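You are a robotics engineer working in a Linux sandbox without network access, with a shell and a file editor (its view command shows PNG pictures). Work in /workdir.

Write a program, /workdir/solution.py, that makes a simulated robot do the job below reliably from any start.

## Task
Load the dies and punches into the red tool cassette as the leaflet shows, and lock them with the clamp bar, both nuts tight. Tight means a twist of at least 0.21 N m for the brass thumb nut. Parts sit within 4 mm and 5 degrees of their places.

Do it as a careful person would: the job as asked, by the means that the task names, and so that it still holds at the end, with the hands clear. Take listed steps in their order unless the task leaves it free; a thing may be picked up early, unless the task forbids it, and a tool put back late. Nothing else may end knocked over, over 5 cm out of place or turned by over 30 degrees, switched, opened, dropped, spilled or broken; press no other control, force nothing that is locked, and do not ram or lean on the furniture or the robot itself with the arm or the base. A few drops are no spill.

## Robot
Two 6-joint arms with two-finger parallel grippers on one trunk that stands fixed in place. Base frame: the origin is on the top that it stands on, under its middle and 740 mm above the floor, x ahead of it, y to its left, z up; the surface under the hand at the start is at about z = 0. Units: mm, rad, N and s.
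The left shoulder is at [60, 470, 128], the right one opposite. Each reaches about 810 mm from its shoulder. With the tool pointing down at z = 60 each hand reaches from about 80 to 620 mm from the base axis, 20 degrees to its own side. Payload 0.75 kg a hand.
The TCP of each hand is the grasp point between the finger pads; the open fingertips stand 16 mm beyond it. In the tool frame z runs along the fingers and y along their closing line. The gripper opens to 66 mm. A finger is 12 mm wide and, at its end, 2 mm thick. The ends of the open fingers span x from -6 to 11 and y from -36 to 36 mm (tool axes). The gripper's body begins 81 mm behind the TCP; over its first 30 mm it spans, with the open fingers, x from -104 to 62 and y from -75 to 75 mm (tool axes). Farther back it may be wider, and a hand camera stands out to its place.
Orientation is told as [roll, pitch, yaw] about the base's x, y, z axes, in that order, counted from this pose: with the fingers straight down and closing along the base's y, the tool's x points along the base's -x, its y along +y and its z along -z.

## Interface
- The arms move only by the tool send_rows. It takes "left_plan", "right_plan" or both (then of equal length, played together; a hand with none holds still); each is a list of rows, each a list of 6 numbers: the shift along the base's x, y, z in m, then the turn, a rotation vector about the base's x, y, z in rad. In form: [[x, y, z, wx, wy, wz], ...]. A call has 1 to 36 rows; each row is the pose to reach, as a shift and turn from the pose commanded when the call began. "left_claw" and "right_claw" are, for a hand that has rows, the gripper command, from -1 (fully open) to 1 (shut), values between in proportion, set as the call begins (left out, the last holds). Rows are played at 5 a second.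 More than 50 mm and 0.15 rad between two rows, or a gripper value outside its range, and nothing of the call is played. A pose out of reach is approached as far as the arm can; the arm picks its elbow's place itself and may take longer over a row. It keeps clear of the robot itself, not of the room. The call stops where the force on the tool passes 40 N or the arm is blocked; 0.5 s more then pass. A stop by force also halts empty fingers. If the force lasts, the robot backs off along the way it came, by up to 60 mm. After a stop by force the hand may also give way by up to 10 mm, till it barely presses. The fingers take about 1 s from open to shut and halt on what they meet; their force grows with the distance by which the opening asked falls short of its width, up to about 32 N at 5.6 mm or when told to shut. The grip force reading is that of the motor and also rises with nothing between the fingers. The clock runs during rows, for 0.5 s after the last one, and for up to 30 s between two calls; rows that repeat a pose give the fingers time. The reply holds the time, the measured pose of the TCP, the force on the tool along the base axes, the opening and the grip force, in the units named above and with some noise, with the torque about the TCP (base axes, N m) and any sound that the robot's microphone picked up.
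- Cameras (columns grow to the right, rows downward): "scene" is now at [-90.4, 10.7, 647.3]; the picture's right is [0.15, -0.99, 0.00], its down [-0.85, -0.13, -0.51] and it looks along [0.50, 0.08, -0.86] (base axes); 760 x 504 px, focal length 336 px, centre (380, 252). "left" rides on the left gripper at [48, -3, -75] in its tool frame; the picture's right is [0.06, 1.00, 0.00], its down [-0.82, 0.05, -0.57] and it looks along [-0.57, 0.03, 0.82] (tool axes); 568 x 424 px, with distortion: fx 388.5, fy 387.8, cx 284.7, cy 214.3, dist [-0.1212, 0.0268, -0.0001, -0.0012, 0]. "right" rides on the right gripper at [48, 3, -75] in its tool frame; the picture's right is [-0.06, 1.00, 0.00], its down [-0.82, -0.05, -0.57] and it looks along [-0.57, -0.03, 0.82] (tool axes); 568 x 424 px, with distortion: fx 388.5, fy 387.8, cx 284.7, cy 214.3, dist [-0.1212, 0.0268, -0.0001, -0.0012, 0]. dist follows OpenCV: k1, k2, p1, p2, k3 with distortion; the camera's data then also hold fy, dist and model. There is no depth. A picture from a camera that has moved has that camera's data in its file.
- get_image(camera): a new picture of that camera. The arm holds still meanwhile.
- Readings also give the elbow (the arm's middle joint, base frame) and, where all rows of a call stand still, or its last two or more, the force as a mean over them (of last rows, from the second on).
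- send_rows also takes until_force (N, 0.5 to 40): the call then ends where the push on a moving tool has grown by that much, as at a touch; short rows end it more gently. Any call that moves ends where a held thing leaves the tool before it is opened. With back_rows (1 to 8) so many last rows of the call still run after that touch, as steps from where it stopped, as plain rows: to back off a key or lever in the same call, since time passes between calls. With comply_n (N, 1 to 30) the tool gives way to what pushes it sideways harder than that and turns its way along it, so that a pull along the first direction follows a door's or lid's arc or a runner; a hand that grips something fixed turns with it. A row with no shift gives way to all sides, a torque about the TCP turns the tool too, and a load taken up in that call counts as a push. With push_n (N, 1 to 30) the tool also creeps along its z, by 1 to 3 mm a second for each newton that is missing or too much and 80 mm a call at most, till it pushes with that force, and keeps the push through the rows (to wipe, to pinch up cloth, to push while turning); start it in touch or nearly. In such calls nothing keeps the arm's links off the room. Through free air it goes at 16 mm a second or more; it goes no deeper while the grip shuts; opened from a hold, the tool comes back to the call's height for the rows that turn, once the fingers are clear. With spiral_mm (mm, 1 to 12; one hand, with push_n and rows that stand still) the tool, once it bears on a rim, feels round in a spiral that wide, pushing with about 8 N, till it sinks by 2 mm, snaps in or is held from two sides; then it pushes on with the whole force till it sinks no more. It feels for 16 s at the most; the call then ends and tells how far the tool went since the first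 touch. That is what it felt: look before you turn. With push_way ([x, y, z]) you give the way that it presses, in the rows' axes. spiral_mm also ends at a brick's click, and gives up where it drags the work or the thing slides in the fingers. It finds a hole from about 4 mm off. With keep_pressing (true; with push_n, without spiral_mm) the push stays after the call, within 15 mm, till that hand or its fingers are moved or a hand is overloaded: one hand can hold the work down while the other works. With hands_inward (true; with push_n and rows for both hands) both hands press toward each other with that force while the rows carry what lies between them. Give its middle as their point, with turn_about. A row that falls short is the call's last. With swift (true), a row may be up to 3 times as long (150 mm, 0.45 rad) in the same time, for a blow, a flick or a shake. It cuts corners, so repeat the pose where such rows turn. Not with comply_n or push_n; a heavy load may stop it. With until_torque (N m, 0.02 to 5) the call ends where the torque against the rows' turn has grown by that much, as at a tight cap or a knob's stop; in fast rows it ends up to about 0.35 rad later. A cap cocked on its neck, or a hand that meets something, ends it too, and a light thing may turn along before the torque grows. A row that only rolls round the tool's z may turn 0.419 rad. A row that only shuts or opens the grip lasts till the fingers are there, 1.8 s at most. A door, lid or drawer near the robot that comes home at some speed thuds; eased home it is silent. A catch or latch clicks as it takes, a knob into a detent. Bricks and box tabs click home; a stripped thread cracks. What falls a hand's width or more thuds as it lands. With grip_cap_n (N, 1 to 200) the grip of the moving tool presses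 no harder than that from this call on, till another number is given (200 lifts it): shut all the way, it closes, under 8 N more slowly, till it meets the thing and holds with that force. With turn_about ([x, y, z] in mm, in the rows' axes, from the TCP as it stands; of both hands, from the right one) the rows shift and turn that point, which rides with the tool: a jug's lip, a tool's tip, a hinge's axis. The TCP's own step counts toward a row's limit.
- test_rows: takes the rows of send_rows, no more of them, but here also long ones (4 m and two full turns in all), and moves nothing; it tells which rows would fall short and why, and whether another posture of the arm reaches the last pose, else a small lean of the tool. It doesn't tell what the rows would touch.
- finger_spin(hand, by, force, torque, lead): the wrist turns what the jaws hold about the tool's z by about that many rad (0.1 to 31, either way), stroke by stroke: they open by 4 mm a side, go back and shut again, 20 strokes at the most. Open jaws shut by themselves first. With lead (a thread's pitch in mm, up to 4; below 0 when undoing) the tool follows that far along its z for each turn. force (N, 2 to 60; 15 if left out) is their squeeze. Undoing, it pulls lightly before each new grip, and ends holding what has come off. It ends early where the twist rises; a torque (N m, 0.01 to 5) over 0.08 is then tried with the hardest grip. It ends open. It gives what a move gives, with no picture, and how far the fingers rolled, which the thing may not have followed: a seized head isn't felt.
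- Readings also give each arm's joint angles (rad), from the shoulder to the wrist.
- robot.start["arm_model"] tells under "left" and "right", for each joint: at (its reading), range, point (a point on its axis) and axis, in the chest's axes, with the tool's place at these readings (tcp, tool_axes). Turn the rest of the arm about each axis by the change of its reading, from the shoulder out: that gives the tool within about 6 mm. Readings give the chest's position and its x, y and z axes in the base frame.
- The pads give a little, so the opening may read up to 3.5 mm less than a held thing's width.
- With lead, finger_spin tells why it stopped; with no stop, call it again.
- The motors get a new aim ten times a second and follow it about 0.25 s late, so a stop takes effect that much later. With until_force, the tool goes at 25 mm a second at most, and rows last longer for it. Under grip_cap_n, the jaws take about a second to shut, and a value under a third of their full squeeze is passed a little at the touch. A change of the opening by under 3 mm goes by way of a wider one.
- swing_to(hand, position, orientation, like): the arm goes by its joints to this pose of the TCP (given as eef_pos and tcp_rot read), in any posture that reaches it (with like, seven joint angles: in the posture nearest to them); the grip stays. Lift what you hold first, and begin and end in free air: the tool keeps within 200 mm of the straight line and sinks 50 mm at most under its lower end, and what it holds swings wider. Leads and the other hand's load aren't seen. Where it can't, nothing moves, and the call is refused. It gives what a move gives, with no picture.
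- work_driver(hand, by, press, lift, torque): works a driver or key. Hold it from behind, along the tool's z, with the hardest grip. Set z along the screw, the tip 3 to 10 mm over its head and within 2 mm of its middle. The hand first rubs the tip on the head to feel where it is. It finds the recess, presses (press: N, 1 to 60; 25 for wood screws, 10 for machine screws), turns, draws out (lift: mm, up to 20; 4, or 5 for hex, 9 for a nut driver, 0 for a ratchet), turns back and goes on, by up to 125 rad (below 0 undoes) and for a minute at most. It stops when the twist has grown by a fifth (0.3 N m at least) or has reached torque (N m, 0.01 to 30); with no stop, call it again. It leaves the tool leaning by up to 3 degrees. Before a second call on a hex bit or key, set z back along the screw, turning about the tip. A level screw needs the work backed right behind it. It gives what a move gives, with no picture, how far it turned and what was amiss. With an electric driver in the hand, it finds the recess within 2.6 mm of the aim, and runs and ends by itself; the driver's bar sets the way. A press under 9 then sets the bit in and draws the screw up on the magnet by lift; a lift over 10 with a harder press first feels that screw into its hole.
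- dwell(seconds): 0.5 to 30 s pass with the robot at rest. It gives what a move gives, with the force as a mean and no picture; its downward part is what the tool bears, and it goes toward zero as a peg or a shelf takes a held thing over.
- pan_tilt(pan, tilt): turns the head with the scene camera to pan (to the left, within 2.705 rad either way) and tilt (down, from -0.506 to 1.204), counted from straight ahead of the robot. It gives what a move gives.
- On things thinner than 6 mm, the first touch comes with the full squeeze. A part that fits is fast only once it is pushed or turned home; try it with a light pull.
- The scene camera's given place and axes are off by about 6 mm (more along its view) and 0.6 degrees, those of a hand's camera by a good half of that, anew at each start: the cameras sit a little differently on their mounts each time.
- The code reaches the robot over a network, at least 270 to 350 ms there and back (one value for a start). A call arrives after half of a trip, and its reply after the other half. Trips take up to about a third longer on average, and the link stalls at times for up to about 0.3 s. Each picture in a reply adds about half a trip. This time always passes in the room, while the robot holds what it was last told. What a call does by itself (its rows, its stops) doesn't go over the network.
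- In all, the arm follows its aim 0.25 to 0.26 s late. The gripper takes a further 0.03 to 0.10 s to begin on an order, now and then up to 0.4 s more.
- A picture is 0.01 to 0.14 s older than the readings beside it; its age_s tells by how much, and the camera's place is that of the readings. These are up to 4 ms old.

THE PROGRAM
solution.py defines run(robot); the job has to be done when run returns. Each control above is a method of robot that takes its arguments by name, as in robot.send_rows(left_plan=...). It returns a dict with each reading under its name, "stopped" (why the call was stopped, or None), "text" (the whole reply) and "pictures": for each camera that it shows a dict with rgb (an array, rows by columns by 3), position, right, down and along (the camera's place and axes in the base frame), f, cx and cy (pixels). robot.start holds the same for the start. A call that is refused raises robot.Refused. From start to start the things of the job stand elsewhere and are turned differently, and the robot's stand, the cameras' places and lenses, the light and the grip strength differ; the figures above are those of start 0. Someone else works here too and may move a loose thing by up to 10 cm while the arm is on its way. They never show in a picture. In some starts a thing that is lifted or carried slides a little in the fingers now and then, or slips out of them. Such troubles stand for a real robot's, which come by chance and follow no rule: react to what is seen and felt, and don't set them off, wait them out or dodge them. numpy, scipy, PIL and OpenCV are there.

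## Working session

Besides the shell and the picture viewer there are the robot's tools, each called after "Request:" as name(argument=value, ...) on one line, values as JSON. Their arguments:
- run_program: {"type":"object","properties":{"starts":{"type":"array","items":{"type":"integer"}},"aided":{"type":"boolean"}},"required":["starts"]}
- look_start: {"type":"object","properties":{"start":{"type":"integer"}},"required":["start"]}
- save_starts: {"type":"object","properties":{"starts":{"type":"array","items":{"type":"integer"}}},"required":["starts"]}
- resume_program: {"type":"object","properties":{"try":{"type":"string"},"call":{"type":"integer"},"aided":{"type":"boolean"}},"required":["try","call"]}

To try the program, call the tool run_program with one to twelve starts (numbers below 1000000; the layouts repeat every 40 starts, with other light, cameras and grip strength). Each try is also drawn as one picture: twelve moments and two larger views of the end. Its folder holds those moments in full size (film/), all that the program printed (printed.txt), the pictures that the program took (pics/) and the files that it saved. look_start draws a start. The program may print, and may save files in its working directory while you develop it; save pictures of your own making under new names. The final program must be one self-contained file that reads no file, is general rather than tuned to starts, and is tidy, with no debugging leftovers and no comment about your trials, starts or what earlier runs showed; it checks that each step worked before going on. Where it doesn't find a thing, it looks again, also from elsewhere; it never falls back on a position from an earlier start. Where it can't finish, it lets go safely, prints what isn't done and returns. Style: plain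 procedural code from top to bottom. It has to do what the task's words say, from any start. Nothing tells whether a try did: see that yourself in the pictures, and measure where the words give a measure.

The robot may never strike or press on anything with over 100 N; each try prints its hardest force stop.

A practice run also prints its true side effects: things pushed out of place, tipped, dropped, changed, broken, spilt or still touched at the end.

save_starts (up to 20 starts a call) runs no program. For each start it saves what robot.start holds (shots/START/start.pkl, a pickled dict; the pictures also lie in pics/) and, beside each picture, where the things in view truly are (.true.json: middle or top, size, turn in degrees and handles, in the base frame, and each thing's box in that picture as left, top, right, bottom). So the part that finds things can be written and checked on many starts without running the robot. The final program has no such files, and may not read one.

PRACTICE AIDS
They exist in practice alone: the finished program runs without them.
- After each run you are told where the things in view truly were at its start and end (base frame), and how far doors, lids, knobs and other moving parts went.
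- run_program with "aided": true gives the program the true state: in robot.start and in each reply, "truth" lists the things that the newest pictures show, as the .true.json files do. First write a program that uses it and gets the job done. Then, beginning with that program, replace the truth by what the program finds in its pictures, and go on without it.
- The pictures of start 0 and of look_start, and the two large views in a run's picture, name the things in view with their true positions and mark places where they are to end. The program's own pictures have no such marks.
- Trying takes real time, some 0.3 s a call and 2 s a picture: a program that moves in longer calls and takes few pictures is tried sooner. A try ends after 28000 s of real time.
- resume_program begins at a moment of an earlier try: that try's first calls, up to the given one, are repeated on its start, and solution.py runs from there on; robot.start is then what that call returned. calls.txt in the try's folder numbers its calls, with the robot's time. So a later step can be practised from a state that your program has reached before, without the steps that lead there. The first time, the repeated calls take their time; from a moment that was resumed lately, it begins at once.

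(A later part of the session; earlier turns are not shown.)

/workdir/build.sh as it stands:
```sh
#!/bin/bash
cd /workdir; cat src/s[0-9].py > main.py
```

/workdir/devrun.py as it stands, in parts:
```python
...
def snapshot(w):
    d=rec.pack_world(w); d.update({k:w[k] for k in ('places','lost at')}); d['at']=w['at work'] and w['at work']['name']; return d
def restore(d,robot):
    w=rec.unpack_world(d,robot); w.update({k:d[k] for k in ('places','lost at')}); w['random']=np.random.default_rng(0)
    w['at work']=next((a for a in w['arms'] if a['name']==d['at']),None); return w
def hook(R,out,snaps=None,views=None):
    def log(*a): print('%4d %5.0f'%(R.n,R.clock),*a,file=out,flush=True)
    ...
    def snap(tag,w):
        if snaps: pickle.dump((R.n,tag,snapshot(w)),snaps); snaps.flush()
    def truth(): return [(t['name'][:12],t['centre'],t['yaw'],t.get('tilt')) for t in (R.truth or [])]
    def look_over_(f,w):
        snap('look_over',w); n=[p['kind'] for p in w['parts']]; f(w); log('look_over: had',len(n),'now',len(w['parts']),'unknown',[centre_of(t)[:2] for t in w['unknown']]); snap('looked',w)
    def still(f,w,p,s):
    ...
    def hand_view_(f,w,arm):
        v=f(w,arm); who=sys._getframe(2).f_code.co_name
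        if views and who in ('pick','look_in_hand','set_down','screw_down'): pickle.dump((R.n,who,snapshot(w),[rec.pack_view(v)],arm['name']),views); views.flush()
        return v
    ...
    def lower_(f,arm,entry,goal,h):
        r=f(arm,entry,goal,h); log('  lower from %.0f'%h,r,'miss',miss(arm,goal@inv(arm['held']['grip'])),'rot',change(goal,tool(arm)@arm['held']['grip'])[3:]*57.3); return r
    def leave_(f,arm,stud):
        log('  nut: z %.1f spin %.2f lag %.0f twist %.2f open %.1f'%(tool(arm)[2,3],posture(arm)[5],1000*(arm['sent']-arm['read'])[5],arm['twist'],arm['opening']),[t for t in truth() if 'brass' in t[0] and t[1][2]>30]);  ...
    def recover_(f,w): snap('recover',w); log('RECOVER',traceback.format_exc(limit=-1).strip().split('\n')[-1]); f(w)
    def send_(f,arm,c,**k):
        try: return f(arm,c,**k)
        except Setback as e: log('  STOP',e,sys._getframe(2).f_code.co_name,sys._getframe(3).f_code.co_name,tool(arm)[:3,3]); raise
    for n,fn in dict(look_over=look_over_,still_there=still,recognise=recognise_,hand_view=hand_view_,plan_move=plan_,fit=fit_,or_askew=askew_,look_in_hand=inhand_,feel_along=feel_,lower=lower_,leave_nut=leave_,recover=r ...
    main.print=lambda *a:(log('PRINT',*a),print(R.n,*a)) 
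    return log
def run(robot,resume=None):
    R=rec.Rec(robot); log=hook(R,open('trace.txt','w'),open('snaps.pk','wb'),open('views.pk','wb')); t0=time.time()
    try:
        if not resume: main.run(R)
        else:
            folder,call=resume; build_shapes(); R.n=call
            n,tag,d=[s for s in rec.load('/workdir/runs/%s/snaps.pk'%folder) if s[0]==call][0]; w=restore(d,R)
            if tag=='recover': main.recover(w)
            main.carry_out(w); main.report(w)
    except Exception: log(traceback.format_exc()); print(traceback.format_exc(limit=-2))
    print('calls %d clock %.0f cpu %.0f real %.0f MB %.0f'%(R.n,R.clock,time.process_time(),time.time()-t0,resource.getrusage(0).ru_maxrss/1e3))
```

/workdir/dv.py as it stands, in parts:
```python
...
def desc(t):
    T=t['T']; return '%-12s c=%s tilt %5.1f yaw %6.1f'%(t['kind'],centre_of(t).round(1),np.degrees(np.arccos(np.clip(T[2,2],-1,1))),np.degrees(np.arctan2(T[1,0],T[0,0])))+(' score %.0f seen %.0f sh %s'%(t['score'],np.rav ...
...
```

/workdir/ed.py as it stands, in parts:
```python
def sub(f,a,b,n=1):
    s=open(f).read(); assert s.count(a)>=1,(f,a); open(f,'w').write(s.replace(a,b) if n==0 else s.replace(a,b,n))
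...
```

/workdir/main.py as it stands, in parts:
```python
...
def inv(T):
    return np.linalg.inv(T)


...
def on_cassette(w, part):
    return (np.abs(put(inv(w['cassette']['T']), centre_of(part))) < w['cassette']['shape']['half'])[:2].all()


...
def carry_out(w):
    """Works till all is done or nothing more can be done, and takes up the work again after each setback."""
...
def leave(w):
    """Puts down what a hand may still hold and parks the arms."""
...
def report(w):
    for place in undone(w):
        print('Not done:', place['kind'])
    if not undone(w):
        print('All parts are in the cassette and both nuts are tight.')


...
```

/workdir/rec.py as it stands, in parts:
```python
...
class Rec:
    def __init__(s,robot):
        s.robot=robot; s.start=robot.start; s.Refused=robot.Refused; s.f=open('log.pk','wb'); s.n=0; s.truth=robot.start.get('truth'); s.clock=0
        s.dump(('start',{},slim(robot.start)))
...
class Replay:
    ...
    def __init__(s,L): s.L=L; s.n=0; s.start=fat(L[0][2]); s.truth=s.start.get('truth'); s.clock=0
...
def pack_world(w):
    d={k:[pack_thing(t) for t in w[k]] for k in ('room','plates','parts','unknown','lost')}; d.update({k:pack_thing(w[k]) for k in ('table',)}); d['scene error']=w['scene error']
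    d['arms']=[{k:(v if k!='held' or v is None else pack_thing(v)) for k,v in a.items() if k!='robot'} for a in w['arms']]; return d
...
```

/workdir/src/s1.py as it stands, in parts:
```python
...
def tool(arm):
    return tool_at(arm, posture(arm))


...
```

```bash
cd /workdir; cat src/s6.py src/s7.py
```

```text
# ----------------------------------------------------------------------------------- finding the parts

STOCK = ['clamp bar', 'ear punch', 'ear punch', 'orange punch', 'blue punch', 'green die', 'red die', 'blue die',
         'yellow die', 'nut', 'nut']


def missing(w):
    left = list(STOCK)
    for part in w['parts']:
        left.remove(part['kind'])
    return left


def without(things, thing):
    return [other for other in things if other is not thing]


def forget(w, part):
    """Takes a part off the list and notes where it was last."""
    w['parts'] = without(w['parts'], part)
    w['lost'].insert(0, part)


def remember(w, part):
    """Puts a part on the list; if that has all of its kind already, in place of the most doubtful of them."""
    if part['kind'] not in missing(w):
        forget(w, min((other for other in w['parts'] if other['kind'] == part['kind']), key=lambda p: p['shares'][0]))
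    w['parts'].append(part)
    w['lost'] = [other for other in w['lost'] if other['kind'] in missing(w)]


def screens(w, part=None):
    """The things that may hide a part."""
    return without(w['parts'] + w['plates'], part)


def convincing(thing):
    """Whether enough of a fitted thing is seen and borne out.  A nut's knurled rim suits its model less well."""
    edges, _, colour = thing['shares']
    if thing['kind'] == 'nut':
        return thing['seen'][0] > 25 and edges > 0.38 and colour > 0.6
    return thing['seen'][0] > 25 and edges > 0.47 and thing['score'] > 0


def clearly_better(a, b):
    return a['score'] > 1.08 * b['score'] + 3 and apart(a, b) > 2


def or_askew(thing, views, others, widths):
    """A fitted thing, or the same at another height and tilt if that suits the views clearly better."""
    loose = fit(thing, views, others, ANY_WAY, widths)
    return loose if clearly_better(loose, thing) else thing


def or_reversed(part, views, others):
    """A fitted part, or the same with its ear at the other end if that suits the views better."""
    if not part['shape'].get('ear'):
        return part
    return max(part, fit(dict(part, T=part['T'] @ turn(Z, np.pi)), views, others, ANY_WAY * 0.1), key=score_of)


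def floors_at(w, spot):
    """The heights on which something may rest near a spot."""
    floors = [0]
    for plate in w['plates']:
        if (np.abs(put(inv(plate['T']), spot)) < plate['shape']['half'] + 20)[:2].all():
            floors += [plate['shape']['top'], SEAT]
            if plate is w['cassette'] and len(w['parts']) > 9:
                floors += [BAR_SEAT, NUT_SEAT, NUT_ON_STUD, 68.5]
    return floors


def recognise(w, spot, views):
    """The part that the views show at a spot, if any: resting on a flat top, where it was last, or lying anyhow."""
    known, wanted = screens(w), sorted(set(missing(w)))
    bar, small = [kind for kind in wanted if kind == 'clamp bar'], [kind for kind in wanted if kind != 'clamp bar']
    last = [part for part in w['lost'] if norm((centre_of(part) - spot)[:2]) < 40]
    for kinds, any_way in ((bar, False), (sorted(set(STOCK[1:])), False), (small, True), (bar, True)):
        found = search(kinds, spot, views, known, floors_at(w, spot), any_way) if kinds else []
        found += [fit(part, views, known, ANY_WAY) for part in last if part['kind'] in kinds]
        if found:
            part = or_reversed(or_askew(max(found, key=score_of), views, known, FROM_AFAR), views, known)
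            if convincing(part) and not collides(part, known, 4.5):
                return part
    return None


def still_there(w, part, scene):
    seen, borne = agreement(scene, part['shape'], inv(scene['T']) @ part['T'], screens(w, part) + w['room'][:3])[1]
    return borne > 0.55 * seen - 0.5


def overviews(w, scene):
    """The scene view, then views of the table from above with the hands."""
    yield scene
    for arm in w['arms']:
        for x, y in ((440, 480), (440, 230), (280, 40), (150, 250), (0, 170)):
            q, eyes = outlooks(w, arm, np.array([x, y * arm['side'], 0.0]), [290, 340])
            take_over(w, arm)
            for best in np.argsort(-eyes[:, Z])[:5]:
                if plan_way(w, arm, posture(arm), q[best]):
                    travel(w, arm, q[best])
                    yield hand_view(w, arm)
                    break


def next_spot(w, view, tried):
    """Where to look next: at the bar, at the nearest thing not accounted for, where a part was last, and
    only then at the far end of the table."""
    arm, far = w['at work'], w['cassette']['T'][X, 3] + 330
    yellow = from_above(view, coloured(view, 'yellow') & ~silhouette(view, w['room'], 2), 5)
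    spots = [(0, np.r_[patch.mean(0), 24]) for patch in patches(yellow, 3000) if 'clamp bar' in missing(w)]
    spots += [(norm(spot - tool(arm)[:3, 3]) + 1000 * (spot[Y] * arm['side'] < 0) + 4000 * (spot[X] > far), spot)
              for spot, _ in spots_in(w, view)]
    spots += [(3000, np.r_[centre_of(part)[:2], 24]) for part in w['lost']]
    spots = [(cost, spot) for cost, spot in spots if all(norm(spot - other) > 25 for other in tried)]
    return min(spots, key=lambda entry: entry[0])[1] if spots else None


def find_missing(w, scene):
    """Looks closely at every spot where a missing part may be; meanwhile the hands keep above all that may stand."""
    w['unknown'], tried, looks = [new_thing('unseen', np.eye(4))], [], 0
    for view in overviews(w, scene):
        while missing(w) and looks < 30 and (spot := next_spot(w, view, tried)) is not None:
            part, looks = recognise(w, spot, look_at(w, spot) + [view]), looks + 1
            if part is None or part['kind'] not in missing(w):
                tried.append(spot)
            if part is not None:
                remember(w, part)
        if not missing(w):
            break
    w['given up'] = missing(w)


def look_over(w, needed=None):
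    """Brings the list of parts up to date: forgets those that have gone, and finds those that are missing."""
    scene = scene_view(w)
    for part in list(w['parts']):
        if not still_there(w, part, scene):
            forget(w, part)
    if missing(w) and (missing(w) != w['given up'] or needed in missing(w)):
        find_missing(w, scene)
    w['unknown'] = [new_thing('unknown', shift(*spot[:2])) for spot, size in spots_in(w, scene)
                    if size > 0.5 and all(norm(spot - centre_of(part)) > 90 for part in w['parts'])]


def on_cassette(w, part):
    return (np.abs(put(inv(w['cassette']['T']), centre_of(part))) < w['cassette']['shape']['half'])[:2].all()


def inspect(w):
    """Looks at the parts on the cassette from two sides and measures them anew."""
    parts = [part for part in w['parts'] if on_cassette(w, part)]
    views = look_at(w, put(w['cassette']['T'], np.array([0, 0, 70.0]))) if parts else []
    for part in parts if views else []:
        others = screens(w, part)
        seen = or_askew(fit(part, views, others, NEARBY), views, others, FROM_AFAR)
        if convincing(seen):
            part.update(seen)
        elif seen['seen'][0] > 60 and seen['shares'][0] < 0.33:
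            forget(w, part)


# -------------------------------------------------------------------------------------------- planning

HOVER, MOVE_COST = 55.0, 2.5
PLAYS = (5.0, 2.4)


def holds_on(shape):
    """Where the pads may take a part: the point between them, the heading across their line, the width,
    how far along the fingers that point may lie, and a cost."""
    if shape['family'] == 'nut':
        return [((0, 0, 11.2), yaw, 29.7, (9, 12), 0) for yaw in np.arange(4) * np.pi / 4]
    if shape['family'] == 'bar':
        return ([((x, 0, 85.6), 0, 15.3, (9, 12), abs(x) / 10) for x in (-10, 0, 10)]
                + [((x, 0, 26), np.pi / 2, 9.8, (9,), 4) for x in (-34, 34)])
    by_the_ends = [((0, 0, z), np.pi / 2, shape['length'], (9, 14, 19), 0.3 + abs(z - shape['weight_at'][Z]) / 15)
                   for z in (20, 31, 42)]
    across = [(36, 26, 0), (47, 26, 0.4)] if shape['family'] == 'die' else [(35, 26, 0), (63, 13.8, 0.8)]
    return by_the_ends + [((0, 0, z), 0, width, (9, 13), cost) for z, width, cost in across]


def grasps_of(shape):
    """Poses of the tool in the part's frame, their widths and their costs."""
    if 'grasps' not in shape:
        finger, found = SHAPES['finger skin'], []
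        for point, yaw, width, depths, cost in holds_on(shape):
            skin = np.concatenate([(finger + [0, width / 2 + 1, 0]) * [1, side, 1] for side in (1, -1)])
            for pitch, roll, depth in product(np.radians(np.arange(-180, 180, 7.5)), (0, np.pi), depths):
                T = shift(*point) @ pointing(yaw, pitch) @ turn(Z, roll) @ shift(-2.5, 0, -depth)
                if distance_to(shape, put(T, skin)).min() > 0.9 and distance_to(shape, put(T, SHAPES['hand skin'])).min() > 8:
                    found.append((T, width, cost + 0.15 * (depth - 9) + 0.7 * min(abs(pitch), 1)))
        shape['grasps'] = [np.array(column) for column in zip(*found)]
    return shape['grasps']


def headroom(shape, T, things):
    """How far a part has to be lifted from a pose to be well clear of everything."""
    lifts = np.arange(25, 130, 5.0)
    cramped = part_clearance(shape, shift(z=lifts) @ T, things) < 10
    return lifts[np.argmin(cramped)] if not cramped.all() else 60.0


def stations(arm, T, lift):
    """Postures for tool poses at which a part is taken or left: there, on the way in, and with the part lifted."""
    return joints_for(arm['base'], np.array([T, T @ shift(z=-HOVER / 2), T @ shift(z=-HOVER), shift(z=lift) @ T]))


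def reach_costs(arm, T, lift):
    """What it costs to work at these tool poses as far as joints and table are concerned; infinite if it cannot be."""
    costs = np.full(len(T), np.inf)
    corners = np.array([(62, 0, -70), (-120, 0, -94), (32, 0, -28), (-28, 0, -28), (0, 75, -72), (0, -75, -72)])
    near = norm((T @ [0, 0, -200, 1] - arm['base'][:, 3])) < 600
    rows = np.flatnonzero(near & (T[:, Z, Z] < -0.2) & (put(T, corners)[..., Z].min(1) > 8))
    q = stations(arm, T[rows], lift[rows])
    margin = np.where(np.abs(q - q[0]).max((0, 2)) < 0.9, joint_margin(arm, q).min(0), -1)
    costs[rows] = np.where(margin > 0.03, 4 * (0.25 - margin).clip(0) + 0.4 * (1 + T[rows, Z, Z]), np.inf)
    return costs


def gap_costs(arm, T, lift, width, things):
    """What it costs to work at these tool poses as far as other things are concerned, for each of the plays."""
    q, costs = stations(arm, T, lift), np.full((len(PLAYS), len(T)), np.inf)
    for i, play in enumerate(PLAYS):
        rows = np.flatnonzero(costs.min(0) > i)
        if len(rows):
            opening = np.tile(width[rows] + 2 * play, len(q))
            gaps = arm_clearance(arm, q[:, rows].reshape(-1, 6), opening, things).reshape(len(q), -1).min(0)
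            costs[i, rows] = np.where(gaps > -1.5, i + 0.3 * (5 - gaps).clip(0) + 3 * (1 - gaps).clip(0), np.inf)
    return costs


def free_poses(w, part, toward, count=8):
    """Poses in which a part can rest on the table at a few open spots, and a cost for each."""
    shape, things, spots = part['shape'], things_about(w, part), []
    grid = np.array([(x, y, 30.0) for x in range(60, 560, 20) for y in range(-460, 470, 20)])
    grid = grid[on_table(w, grid, 60)]
    room = clearance(grid[:, None], np.array([60.0]), things, False) + 60
    costs = (norm(grid - centre_of(part)) + norm(grid - toward)) / 600 + (80 - room).clip(0) / 25
    costs[room < 38] = np.inf
    while len(spots) < count and np.isfinite(costs).any():
        spots.append((grid[costs.argmin()], costs.min()))
        costs[norm(grid - spots[-1][0]) < 110] = np.inf
    rests = shape['rests'] + [rest @ turn(Z, np.pi) for rest in shape['rests'] if abs(rest[Z, Z]) < 0.9 and not shape.get('ear')]
    turns = np.concatenate([turn(Z, np.arange(12) * np.pi / 6) @ rest for rest in rests])
    turns = shift(*(-put(turns, shape['centre'][None])[:, 0, :2]).T, -put(turns, shape['corners'])[..., Z].min(1)) @ turns
    poses = np.concatenate([shift(*spot[:2]) @ turns for spot, _ in spots] + [turns[:0]])
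    costs = np.repeat([cost - spots[0][1] for _, cost in spots], len(turns))
    clear = part_clearance(shape, poses, things, False) > 12
    return poses[clear], costs[clear]


def cheapest_chains(costs, fees, tolls, ends):
    """For moves that pass a part from pose to pose: the least cost from the ends to each pose, and to having
    it in each grasp of each arm.  `costs` is indexed by pose, arm and grasp."""
    standing = np.where(ends, 0, np.inf)
    for _ in range(4):
        carried = (costs + (standing + tolls)[:, None, None]).min(0) + fees
        standing = np.minimum(standing, (costs + carried).min((1, 2)))
    return standing, carried


def first_move(w, part, goals, stops, tolls, fees):
    """The first of the cheapest moves that bring a part to one of the goals, by way of stops on the table.
    Clearances are worked out only for the moves that come into question."""
    shape, things = part['shape'], things_about(w, part)
    grasps, widths, _ = grasps_of(shape)
    poses, tolls = np.r_[part['T'][None], goals, stops], np.r_[np.zeros(1 + len(goals)), tolls]
    index = np.arange(len(poses))
    lifts = np.r_[headroom(shape, part['T'], things), [headroom(shape, goals[0], things)] * len(goals), [30] * len(stops)]
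    costs = np.array([[reach_costs(dict(arm, held=part), T @ grasps, np.full(len(grasps), lift)) for arm in w['arms']]
                      for T, lift in zip(poses, lifts)], np.float32)
    open_question = np.isfinite(costs)
    for _ in range(150):
        behind, taken = cheapest_chains(costs, fees, tolls, index == 0)
        ahead, left = cheapest_chains(costs, fees, tolls, (index > 0) & (index <= len(goals)))
        if not np.isfinite(ahead[0]):
            break
        through = costs + tolls[:, None, None] + np.minimum(behind[:, None, None] + left, ahead[:, None, None] + taken)
        through[~open_question] = np.inf
        if through.min() < ahead[0] + 1e-3:
            chosen = np.argsort(through, None)[:min(150, np.isfinite(through).sum())]
            for a, arm in enumerate(w['arms']):
                p, _, g = (i[chosen // len(grasps) % 2 == a] for i in np.unravel_index(chosen, costs.shape))
                if len(p):
                    costs[p, a, g] += gap_costs(arm, poses[p] @ grasps[g], lifts[p], widths[g], things).min(0)
            open_question.flat[chosen] = False
            continue
        a, g = np.unravel_index((costs[0] + left).argmin(), left.shape)
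        p = 1 + (costs[:, a, g] + ahead + tolls)[1:].argmin()
        opening = widths[g] + 2 * PLAYS[gap_costs(w['arms'][a], poses[0] @ grasps[[g]], lifts[:1], widths[[g]], things).argmin()]
        arm, rest = dict(w['arms'][a], opening=opening, held=None), dict(w, parts=without(w['parts'], part))
        start, end = (stations(arm, poses[i] @ grasps[g], lifts[i]) for i in (0, p))
        if not plan_way(w, arm, home_of(arm), start[2]):
            costs[0, a, g] = np.inf
        elif not plan_way(rest, dict(arm, opening=widths[g], held=dict(part, grip=inv(grasps[g]))), start[3], end[3]):
            costs[p, a, g] = np.inf
        else:
            return dict(cost=ahead[0], arm=w['arms'][a], grasp=grasps[g], width=widths[g], opening=opening,
                        goal=poses[p], last=p <= len(goals))
    return dict(cost=np.inf)


def fees_for(w, part, variety):
    """The cost of a move by each arm with each grasp.  With `variety`, other grasps than the best come up."""
    costs = grasps_of(part['shape'])[2]
    return MOVE_COST + costs + variety * w['random'].random((2, len(costs)))


def plan_move(w, part, goal, variety):
    """The next move of a part toward a goal, if there is one."""
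    goals, fees = goal @ twins(part['shape']), fees_for(w, part, variety)
    move = first_move(w, part, goals, goals[:0], [], fees)
    if move['cost'] > 2 * MOVE_COST + 0.5:
        move = first_move(w, part, goals, *free_poses(w, part, goal[:3, 3]), fees)
    return move if np.isfinite(move['cost']) else None


def plan_making_room(w, part, goal, loose):
    """A loose neighbour that keeps a part from being moved, and the move that takes it away."""
    for other in sorted(loose, key=lambda other: norm(centre_of(other) - centre_of(part)))[:3]:
        if plan_move(dict(w, parts=without(w['parts'], other)), part, goal, 0):
            poses = free_poses(w, other, centre_of(other))[0]
            poses = poses[norm(poses[:, :3, 3] - centre_of(part)) > 170]
            move = first_move(w, other, poses, poses[:0], [], fees_for(w, other, 0)) if len(poses) else {}
            if 'arm' in move:
                return other, move
    return None, None
```

```bash
cd /workdir; cat src/s8.py src/s9.py; cat dv.py ed.py
```

```text
# -------------------------------------------------------------------------------------------- handling

NEARBY = np.array([2.5, 2.5, 0.6, 0.01, 0.01, 0.05])
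SLID_DOWN, IN_HAND = np.array([0.25, 1.5, 4, 0.015, 0.12, 0.015]), np.array([4, 1.5, 4, 0.015, 0.12, 0.015])
NUDGES = [(0, 0), (0, 0), (0.8, 0), (-0.8, 0), (0, 0.8), (0, -0.8), (1.3, 0.5), (-1.3, -0.5)]
DOWN = np.array([0, 0, -1])


def holds(arm):
    return -5 < arm['opening'] - arm['held']['width'] < 3


def pick(w, part, move):
    """Looks at the part from close by, takes it and lifts it."""
    arm, name = move['arm'], part['kind']
    take_over(w, arm)
    grip(arm, move['opening'])
    travel(w, arm, joints_for(arm['base'], part['T'] @ move['grasp'] @ shift(z=-HOVER)))
    seen = fit(part, [hand_view(w, arm)], screens(w, part), NEARBY, CLOSE_UP)
    forget(w, part)
    if not convincing(seen):
        raise Setback('the %s is not where it was' % name)
    goal, lift = seen['T'] @ move['grasp'], headroom(seen['shape'], seen['T'], things_about(w))
    if not feel_along(arm, goal @ shift(z=[-39, -26, -13, 0]), goal[:3, Z]):
        raise Setback('the fingers meet something on the way to the ' + name)
    settle(arm, goal, 1.2)
    grip(arm, 0)
    along_pads = change(np.eye(4), inv(tool(arm)) @ goal) * [1, 0, 1, 0, 1, 0]
    arm['held'] = dict(seen, grip=twist(along_pads) @ inv(move['grasp']), width=move['width'])
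    if not holds(arm):
        raise Setback('the fingers do not hold the ' + name)
    glide(arm, shift(z=lift) @ tool(arm), 5, learn=False)


def look_in_hand(w, arm):
    """Finds out how the held part sits between the fingers now: it may have slid down or swung on the pads."""
    view, held, T = hand_view(w, arm), arm['held'], tool(arm)
    if not holds(arm):
        raise Setback('the %s has slipped out' % held['kind'])
    level = np.cross(T[:3, Y], DOWN) / norm(np.cross(T[:3, Y], DOWN))
    pads = frame(np.c_[level, T[:3, Y], np.cross(level, T[:3, Y])], put(T, np.array([2.5, 0, 9])))

    def best_fit(spread, *slides):
        guesses = [pads @ shift(x, 0, z) @ turn(Y, a) @ inv(pads) @ T @ held['grip'] for x, z, a in product(*slides)]
        return max((fit(dict(held, T=guess), [view], [], spread, CLOSE_UP, pads) for guess in guesses), key=score_of)

    best = best_fit(SLID_DOWN if held['kind'] == 'clamp bar' else IN_HAND, [0], [0, 5], [-0.12, 0, 0.12])
    for slides in (([-5, 0, 5], [-4, 2, 8], [-0.15, 0, 0.15]), ([-10, -4, 4, 10], [0, 7, 14, 21], np.arange(-2, 3) / 4)):
        loose = best_fit(IN_HAND, *slides)
        best = loose if clearly_better(loose, best) else best
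        if convincing(best):
            held['grip'] = inv(T) @ best['T']
            return True
    return False


def lower(arm, entry, goal, height):
    """Lowers the held part from a height over the entry pose, slides it to the goal and seats it there."""
    hold = inv(arm['held']['grip'])
    heights = np.linspace(height, 2.5, int(height / 9) + 2)[1:]
    if not feel_along(arm, shift(z=heights) @ entry @ hold, DOWN):
        return False
    push = (goal - entry)[:3, 3]
    if push.any():
        push = push / norm(push)
        glide(arm, shift(*2.5 * (push - DOWN)) @ goal @ hold, 2, learn=False)
    glide(arm, shift(*push + 1.5 * DOWN) @ goal @ hold, 2, learn=False)
    return miss(arm, goal @ hold)[Z] < 2


def lose_hold(w, arm):
    held, arm['held'] = arm['held'], None
    w['lost'].insert(0, dict(held, T=tool(arm) @ held['grip']))


def let_go(w, arm):
    """Lets the part bear its own weight, opens and draws back."""
    width = arm['held']['width']
    lose_hold(w, arm)
    follow(arm, posture(arm)[None], learn=False)
    grip(arm, width + 8)
    glide(arm, tool(arm) @ shift(z=-HOVER), 7)


def set_down(w, arm, entry, goal, exact):
    """Carries the held part over the entry pose and puts it down at the goal; then looks where it stands."""
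    held = arm['held']
    top = height = headroom(held['shape'], entry, things_about(w))
    travel(w, arm, joints_for(arm['base'], shift(z=height) @ entry @ inv(held['grip'])))
    for nudge in NUDGES if exact else NUDGES[:2]:
        height = min(top, miss(arm, entry @ inv(held['grip']))[Z] + 14)
        if miss(arm, entry @ inv(held['grip']))[Z] < top - 6:
            glide(arm, shift(z=height) @ entry @ inv(held['grip']), 4)
        if not look_in_hand(w, arm) and exact:
            raise Setback('the %s is not to be made out in the hand' % held['kind'])
        if lower(arm, entry @ shift(*nudge), goal @ shift(*nudge), height):
            break
    else:
        if exact:
            raise Setback('the %s does not go in' % held['kind'])
    let_go(w, arm)
    view, others = hand_view(w, arm), screens(w)
    part = fit(new_thing(held['kind'], goal), [view], others, NEARBY * [1, 1, 0.5, 0.5, 0.5, 0.5], CLOSE_UP)
    part = or_askew(part, [view], others, CLOSE_UP)
    if convincing(part):
        remember(w, part)


def put_aside(w, arm):
    """Puts the held part down on an open spot of the table."""
    held = arm['held']
    part = dict(held, T=tool(arm) @ held['grip'])
    poses, costs = free_poses(w, part, part['T'][:3, 3])
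    T, lift = poses @ inv(held['grip']), np.full(len(poses), 30.0)
    costs = costs + reach_costs(arm, T, lift) + MOVE_COST * (poses[:, Z, Z] < 0.9)
    for i in np.argsort(costs)[:min(60, np.isfinite(costs).sum())]:
        if (np.isfinite(gap_costs(arm, T[[i]], lift[[i]], np.array([held['width']]), things_about(w)).min())
                and plan_way(w, arm, posture(arm), stations(arm, T[i], 30)[3])):
            return set_down(w, arm, poses[i], poses[i], False)
    feel_along(arm, shift(z=-np.arange(8, 400, 8.0)) @ tool(arm), DOWN)
    let_go(w, arm)


def back_off(arm):
    """Gets a low hand up: back along the fingers if it is empty, else straight up, or up and toward the shoulder."""
    T = tool(arm)
    inward = (arm['base'] - T)[:3, 3] * [1, 1, 0] / norm((arm['base'] - T)[:2, 3])
    rise = (170 if arm['held'] else 140) - T[Z, 3]
    goals = [] if arm['held'] else [T @ shift(z=-min(rise, HOVER))]
    goals += [shift(*rise * share * (inward * lean - DOWN)) @ T for share in (1, 0.5, 0.25) for lean in (0, 0.3)]
    for goal in goals if rise > 5 else []:
        if passable(arm, np.r_[[posture(arm)], line(arm, T, goal, 8)]):
            return glide(arm, goal, 8, learn=False)


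def recover(w):
    """After a setback: gets the hand into free air and empty."""
    arm = w['at work']
    swing(arm, posture(arm))
    if arm['held']:
        grip(arm, 0)
        if not holds(arm):
            lose_hold(w, arm)
    if not arm['held']:
        grip(arm, min(max(arm['opening'] + 6, 20), WIDE))
    back_off(arm)
    if arm['held']:
        put_aside(w, arm)


# ------------------------------------------------------------------------------------------------ nuts

SPIN, SNUG_READING, TIGHT_READING = 2.6, 0.27, 0.37


def over_stud(arm, stud, height, spin=None):
    """Postures with the fingers straight down along a stud, closing across the cassette unless a spin is given."""
    q = joints_for(arm['base'], stud @ shift(z=height) @ pointing(np.pi / 2, 0))
    q[..., 5] = (q[..., 5] + np.pi / 2) % np.pi - np.pi / 2 if spin is None else spin
    return q


def take_nut(arm, stud, height, spin):
    """From above the stud, takes the nut so that the hand pushes it to no side."""
    swing(arm, over_stud(arm, stud, 100, spin))
    follow(arm, over_stud(arm, stud, np.array([90, 82, 76, 73]), spin))
    if not feel_along(arm, tool_at(arm, over_stud(arm, stud, np.array([height]), spin)), DOWN):
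        raise Setback('the fingers meet something on the way to the nut')
    settle(arm, tool_at(arm, over_stud(arm, stud, height, spin)))
    grip(arm, 0)
    if not 25 < arm['opening'] < 33:
        raise Setback('the fingers do not hold the nut')
    arm['way'] = np.eye(6)[5]
    follow(arm, posture(arm)[None], learn=False)


def leave_nut(arm, stud):
    grip(arm, 39)
    follow(arm, over_stud(arm, stud, np.array([72, 80, 90, 100]), posture(arm)[5]), learn=False)


def run_down(arm, stud, left, gently):
    """Turns the nut by one long stroke from a shallow grip; returns how far the wrist got."""
    take_nut(arm, stud, max(NUT_SEAT + left + 20, 66), -SPIN)
    angles = np.linspace(0, 2 * SPIN, 37 if gently else 17)[1:]
    with suppress(Setback):
        send(arm, arm['sent'] + np.outer(angles, np.eye(6)[5]), **({'until_torque': 0.25} if gently else {}))
    turned = posture(arm)[5] + SPIN
    leave_nut(arm, stud)
    return turned


def tighten(arm, stud, height):
    """Turns the nut in short steps from a deep grip; returns the greatest twist that the wrist felt."""
    take_nut(arm, stud, height, over_stud(arm, stud, height)[5] - 0.25)
    twists = [0]
    while len(twists) < 5 and max(twists) < TIGHT_READING:
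        send(arm, arm['sent'] + np.outer([0.06, 0.12, 0.12], np.eye(6)[5]))
        twists.append(abs(arm['twist']))
    leave_nut(arm, stud)
    return max(twists)


def screw_down(w, nut, stud):
    """Runs a nut down its stud stroke by stroke, till it is seen on its seat and was felt to be tight twice."""
    def ease(arm):
        margin = joint_margin(arm, over_stud(arm, stud, np.array([57, 100]))).min()
        return min(margin, 0.3) - norm(arm['base'][:3, 3] - stud[:3, 3]) / 5000

    arm = max(w['arms'], key=ease)
    take_over(w, arm)
    grip(arm, 39)
    travel(w, arm, over_stud(arm, stud, 100))
    twists, turned = [0], 0
    for stroke in range(18):
        seen = fit(nut, [hand_view(w, arm)], screens(w, nut), np.array([0.5, 0.5, 2.4, 0.003, 0.003, 0.005]), CLOSE_UP)
        if not convincing(seen) or norm((seen['T'] - stud)[:2, 3]) > 3:
            forget(w, nut)
            raise Setback('the nut is not on its stud')
        nut.update(seen)
        left, stopped = nut['T'][Z, 3] - NUT_SEAT, False
        if sum(twist >= TIGHT_READING for twist in twists) >= 2 and left < 1.2:
            return
        if twists[-1] < SNUG_READING:
            angle = run_down(arm, stud, left, left < 2 or turned > 30)
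            turned, stopped = turned + angle, angle < 2 * SPIN - 0.3 and left < 3
        if twists[-1] >= SNUG_READING or stopped or left < 0.8 or turned > 38:
            twists.append(tighten(arm, stud, 58 + stroke % 3))
    raise Setback('the nut does not come tight')


# --------------------------------------------------------------------------------------------- the job

def place(kind, x, y, z, heading=1):
    """A place in the cassette's frame; parts in a slot are pushed home along their heading, where an ear points too."""
    return dict(kind=kind, T=shift(x, y, z) @ turn(Z, heading * np.pi / 2), tight=False, tries=0)


def leaflet():
    far = [('ear punch', 50, 1), ('ear punch', -50, -1), ('orange punch', 12.5, 1), ('blue punch', -17.5, 1)]
    near = [('green die', 50), ('red die', 20), ('blue die', -15), ('yellow die', -55)]
    return ([place(kind, SLOT_X, y, SEAT, heading) for kind, y, heading in far]
            + [place(kind, -SLOT_X, y, SEAT) for kind, y in near] + [place('clamp bar', 0, 0, BAR_SEAT)]
            + [place('nut', 0, y, NUT_ON_STUD) for y in (STUD_Y, -STUD_Y)])


def occupant(w, place):
    """The part that sits in a place as it should."""
    for part in w['parts']:
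        if part['kind'] == place['kind']:
            offs = inv(w['cassette']['T'] @ place['T']) @ part['T'] @ twins(part['shape'])
            off = offs[offs[:, X, X].argmax()]
            low = NUT_SEAT - NUT_ON_STUD if part['kind'] == 'nut' else 0
            if norm(off[:2, 3]) < 3.3 and low - 2 < off[Z, 3] < 2 and off[Z, Z] > np.cos(0.06) and (
                    off[X, X] > np.cos(0.06) or part['kind'] == 'nut'):
                return part
    return None


def way_in(w, place):
    """The pose over which a part comes down and the pose at which it ends: in a slot, flush with what is ahead."""
    T = w['cassette']['T'] @ place['T']
    if SHAPES[place['kind']]['family'] not in ('die', 'punch'):
        return T, T
    middle, half = put(inv(T), w['cassette']['T'][:3, 3])[X], SHAPES[place['kind']]['length'] / 2
    ahead, behind = middle + SLOT_END - half, middle - SLOT_END + half
    for part in filter(None, (occupant(w, other) for other in w['places'] if other is not place)):
        x, y, _ = put(inv(T), part['T'][:3, 3])
        if abs(y) < 5 and x > 0:
            ahead = min(ahead, x - part['shape']['length'] / 2 - half)
        elif abs(y) < 5:
            behind = max(behind, x + part['shape']['length'] / 2 + half)
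    if ahead - behind < 8:
        return [T @ shift(x=(ahead + behind) / 2)] * 2
    return T @ shift(x=ahead - 4), T @ shift(x=ahead)


def fill(w, place):
    """Makes the next move toward filling a place."""
    settled = [occupant(w, other) for other in w['places']]
    loose = [part for part in w['parts'] if not any(part is other for other in settled)]
    suitable = [part for part in loose if part['kind'] == place['kind']]
    if not suitable:
        raise Setback('no %s is to be found' % place['kind'])
    side = w['cassette']['T'][:3, Y] * place['T'][Y, 3]
    suitable.sort(key=lambda part: (not on_cassette(w, part), -centre_of(part) @ side))
    entry, goal = way_in(w, place)
    park_both(w)
    for part in suitable:
        move = plan_move(w, part, goal, min(0.5 * place['tries'], 3))
        if move:
            pick(w, part, move)
            over = entry @ inv(goal) @ move['goal'] if move['last'] else move['goal']
            return set_down(w, move['arm'], over, move['goal'], move['last'])
    for part in suitable:
        other, move = plan_making_room(w, part, goal, without(loose, part))
        if move:
            pick(w, other, move)
            return set_down(w, move['arm'], move['goal'], move['goal'], False)
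    forget(w, suitable[0])
    raise Setback('there is no way to bring the %s to its place' % place['kind'])


def undone(w):
    if not w['ready']:
        return w['places']
    return [place for place in w['places'] if not occupant(w, place) or place['kind'] == 'nut' and not place['tight']]


def next_place(w):
    """The first step that is left, unless it has failed too often or a nut has locked it in."""
    locked = any(place['kind'] == 'nut' and occupant(w, place) for place in w['places'])
    for place in undone(w)[:1]:
        if place['tries'] < 10 and (place['kind'] == 'nut' or not locked):
            return place
    return None


def work(w, doubtful):
    """Takes the leaflet's steps in order, each time starting from what is seen.  The cassette is inspected
    when in doubt, before the bar goes on and at the end."""
    while True:
        look_over(w, next_place(w) and next_place(w)['kind'])
        place = next_place(w)
        if doubtful or not w['inspected'] and (place is None or place['kind'] == 'clamp bar'):
            inspect(w)
            doubtful, w['inspected'] = False, True
            continue
        if place is None:
            return
        w['inspected'] = False
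        try:
            if occupant(w, place):
                screw_down(w, occupant(w, place), w['cassette']['T'] @ shift(*place['T'][:2, 3]))
                place['tight'] = True
            else:
                place['tight'] = False
                fill(w, place)
        finally:
            place['tries'] += 1


def get_ready(w):
    """Parks the arms, finds cassette, racks and room, and calibrates arms and cameras."""
    for arm in w['arms']:
        w['at work'] = arm
        if w['plates']:
            park(w, arm)
        else:
            glide(arm, shift(HOME[X], tool(arm)[Y, 3], HOME[Z]) @ pointing(0, 0), 40, learn=False)
            swing(arm, home_of(arm))
    for pan, tilt in ((0, 1.05), (0.3, 0.95), (-0.3, 0.95)):
        w['robot'].pan_tilt(pan=pan, tilt=tilt)
        scene = scene_view(w)
        cassettes = find_plates(scene, 'cassette')
        if cassettes:
            break
    else:
        raise Setback('the cassette is not to be seen')
    w.update(cassette=cassettes[0], plates=cassettes[:1] + find_plates(scene, 'rack')[:2])
    find_room(w, scene)
    calibrate(w, scene)
    find_room(w, scene)
    w['ready'] = True


def new_world(robot):
    return {'robot': robot, 'arms': [new_arm(robot, 'left', 1), new_arm(robot, 'right', -1)], 'at work': None,
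            'ready': False, 'scene error': np.eye(4), 'room': [], 'plates': [], 'parts': [], 'lost': [], 'given up': [],
            'unknown': [new_thing('unseen', np.eye(4))], 'places': leaflet(), 'inspected': False,
            'random': np.random.default_rng(0)}


def carry_out(w):
    """Works till all is done or nothing more can be done, and takes up the work again after each setback."""
    for setbacks in range(30):
        try:
            if setbacks:
                recover(w)
            if not w['ready']:
                get_ready(w)
            return work(w, setbacks > 0)
        except Exception as trouble:
            print('Setback:', trouble)


def leave(w):
    """Puts down what a hand may still hold and parks the arms."""
    for attempt in range(3):
        with suppress(Exception):
            if attempt or w['at work']['held']:
                recover(w)
            return park_both(w)


def report(w):
    for place in undone(w):
        print('Not done:', place['kind'])
    if not undone(w):
        print('All parts are in the cassette and both nuts are tight.')


def run(robot):
    build_shapes()
    w = new_world(robot)
    carry_out(w)
    leave(w)
    report(w)
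"""dev helpers: drawing, truth"""
from main import *
import main,pickle,time
from PIL import Image
from crop import sheet
np.set_printoptions(precision=2,suppress=True,linewidth=180)
def draw(view,things,others=None,s=1,covers=True,box=None,col=(0,255,0)):
    im=(255*(view['image']/255.)**.6).astype(np.uint8)
    if covers and view['covers']:
        m=silhouette(view,view['covers']).astype(np.uint8); im[(m-cv2.erode(m,np.ones((3,3))))>0]=(255,0,255)
    im=cv2.resize(im,None,fx=s,fy=s,interpolation=cv2.INTER_CUBIC)
    for t in things:
        if 'points' not in t['shape']: continue
        w=in_sight(view,t['shape'],inv(view['T'])@t['T'],[o for o in (others or things) if o is not t and 'see_through' not in o['shape']]); k=(w>0)&(t['shape']['clue']<0)
        uv=(project(view,put(t['T'],t['shape']['points'][k]))+.5)*s-.5; im[pixels(im,uv)]=col
    I=Image.fromarray(im)
    return I.crop([int(v*s) for v in box]) if box is not None else I
def around(view,p,r=60):
    u=project(view,np.array(p,float)); k=r*view['f']/norm(view['T'][:3,3]-p); return (u[0]-k,u[1]-k,u[0]+k,u[1]+k),k
def patch(view,things,p,r=60,size=260):
    b,k=around(view,p,r); s=max(1,int(round(size/2/k))); return draw(view,things,s=min(s,5),box=b).resize((size,size))
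KIND={'green-banded die':'green die','red-banded die':'red die','blue-banded die':'blue die','yellow-banded die':'yellow die','ear punch':'ear punch','orange-banded punch':'orange punch','blue-banded punch':'blue punch','clamp bar':'clamp bar','brass thumb nut':'nut'}
def desc(t):
    T=t['T']; return '%-12s c=%s tilt %5.1f yaw %6.1f'%(t['kind'],centre_of(t).round(1),np.degrees(np.arccos(np.clip(T[2,2],-1,1))),np.degrees(np.arctan2(T[1,0],T[0,0])))+(' score %.0f seen %.0f sh %s'%(t['score'],np.ravel(t['seen'])[0],t['shares']) if 'score' in t else '')
def old_views(f,hand,cal=None):
    L=pickle.load(open(f,'rb')); out=[]
    for i,(n,k,o) in enumerate(L):
        if 'clock' in o: last=o
        if n=='get_image' and k['camera']==hand: out.append((last,o))
    return out
def cal0(a):
    import dev2
    c=dev2.CAL[a['name']]; a['offsets']=np.radians(c[0])*([-1,1,1,-1,1,-1] if a['side']>0 else 1); a['base']=twist(np.array(c[1]))@a['base']; a['mount']=a['mount']@twist(np.array(c[2]))
def outline(im,view,things,col=(255,255,0),s=1):
    im=np.array(im)
    for t in things:
        m=silhouette(view,[t]).astype(np.uint8); m=cv2.resize(m,im.shape[1::-1],interpolation=cv2.INTER_NEAREST); im[(m-cv2.erode(m,np.ones((3,3))))>0]=col
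    return Image.fromarray(im)
def sub(f,a,b,n=1):
    s=open(f).read(); assert s.count(a)>=1,(f,a); open(f,'w').write(s.replace(a,b) if n==0 else s.replace(a,b,n))
def between(f,a,b,new):
    s=open(f).read(); i=s.index(a); j=s.index(b,i) if b else len(s); open(f,'w').write(s[:i]+new+s[j:])
```

```bash
cd /workdir; python - <<'E'
from ed import *
sub('devrun.py',"""    d=rec.pack_world(w); d.update({k:w[k] for k in ('places','lost at')}); d['at']=w['at work'] and w['at work']['name']; return d""","""    if 'table' not in w: return None
    d=rec.pack_world(w); d.update({k:w[k] for k in ('places','given up','inspected')}); d['at']=w['at work'] and w['at work']['name']; return d""")
sub('devrun.py',"w.update({k:d[k] for k in ('places','lost at')}); w['random']","w.update({k:d[k] for k in ('places','given up','inspected')}); w['random']")
sub('devrun.py',"""    def look_over_(f,w):
        snap('look_over',w); n=[p['kind'] for p in w['parts']]; f(w);""","""    def inspect_(f,w):
        snap('inspect',w); f(w); log('inspect'); [log('   ',desc(dict(p,T=inv(w['cassette']['T'])@p['T'])),'at',(inv(w['cassette']['T'])@p['T'])[:3,3]) for p in w['parts'] if on_cassette(w,p)]
    def ready_(f,w):
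        f(w); log('READY cassette',w['cassette']['T'][:2,3],'yaw %.2f'%np.degrees(np.arctan2(*w['cassette']['T'][[1,0],0])),'plates',len(w['plates']),'room',[t['kind'] for t in w['room']][3:])
    def tighten_(f,*a):
        r=f(*a); log('  tighten %.2f'%r); return r
    def look_over_(f,w,needed=None):
        snap('look_over',w); n=[p['kind'] for p in w['parts']]; f(w,needed);""")
sub('devrun.py',"""    def recover_(f,w): snap('recover',w); log('RECOVER',traceback.format_exc(limit=-1).strip().split('\\n')[-1]); f(w)""","""    def recover_(f,w): snap('recover',w); log('RECOVER',w['at work']['name'],w['at work']['held'] and w['at work']['held']['kind'],tool(w['at work'])[:3,3]); f(w)""")
sub('devrun.py',"recover=recover_,","recover=recover_,inspect=inspect_,get_ready=ready_,tighten=tighten_,")
sub('devrun.py',"""    main.print=lambda *a:(log('PRINT',*a),print(R.n,*a)) ""","""    def print_(*a):
        log('PRINT',*a); print(R.n,*[str(x)[:90] for x in a])
        e=sys.exc_info()[1]
        if e is not None and not isinstance(e,Setback): log(traceback.format_exc())
    main.print=print_""")
sub('devrun.py',"if who in ('pick','look_in_hand','set_down','screw_down'): pickle" if False else "if views and who in ('pick','look_in_hand','set_down','screw_down')","if views and who in ('pick','look_in_hand','set_down','screw_down','look_at')")
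sub('devrun.py',"def run(robot,resume=None):\n    R=rec.Rec(robot);","def run(robot,resume=None,limit=1600):\n    R=rec.Rec(robot,limit);")
sub('devrun.py',"main.carry_out(w); main.report(w)","main.carry_out(w); main.leave(w); main.report(w)")
sub('devrun.py',"    except Exception: log(","    except BaseException: log(")
sub('rec.py',"    def __init__(s,robot):\n        s.robot=robot;","    def __init__(s,robot,limit=1e9):\n        s.limit=limit; s.robot=robot;")
sub('rec.py',"            s.n+=1\n            try:","            s.n+=1\n            if s.n>s.limit: raise KeyboardInterrupt('dev call limit')\n            try:")
E
cat > solution.py <<'E'
import sys; sys.path.insert(0,'/workdir')
import devrun
def run(robot): devrun.run(robot)
E
./build.sh; python -c "import devrun"; ls runs | tail -5; df -h /workdir | tail -1; du -sh runs
```

```text
025_start59
026_start45
026_start55
027_start45
027_start55
/dev/vda        252G  3.1G   79G   4% /
1.6G	runs
```

```bash
cd /workdir; python - <<'E'
from ed import *
sub('devrun.py',"""        log('PRINT',*a); print(R.n,*[str(x)[:90] for x in a])
""","""        log('PRINT',*a); said.append(a)
        if len(said)<=6 or a[0]!='Setback:': print(R.n,*[str(x)[:70] for x in a])
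""")
sub('devrun.py',"    def print_(*a):","    said=[]\n    def print_(*a):")
sub('devrun.py',"not isinstance(e,Setback): log(traceback.format_exc())","not isinstance(e,Setback):\n            log(traceback.format_exc())\n            if not isinstance(e,R.Refused): raise KeyboardInterrupt('bug')")
E
python -c "import devrun"
```

```text
(no output)
```

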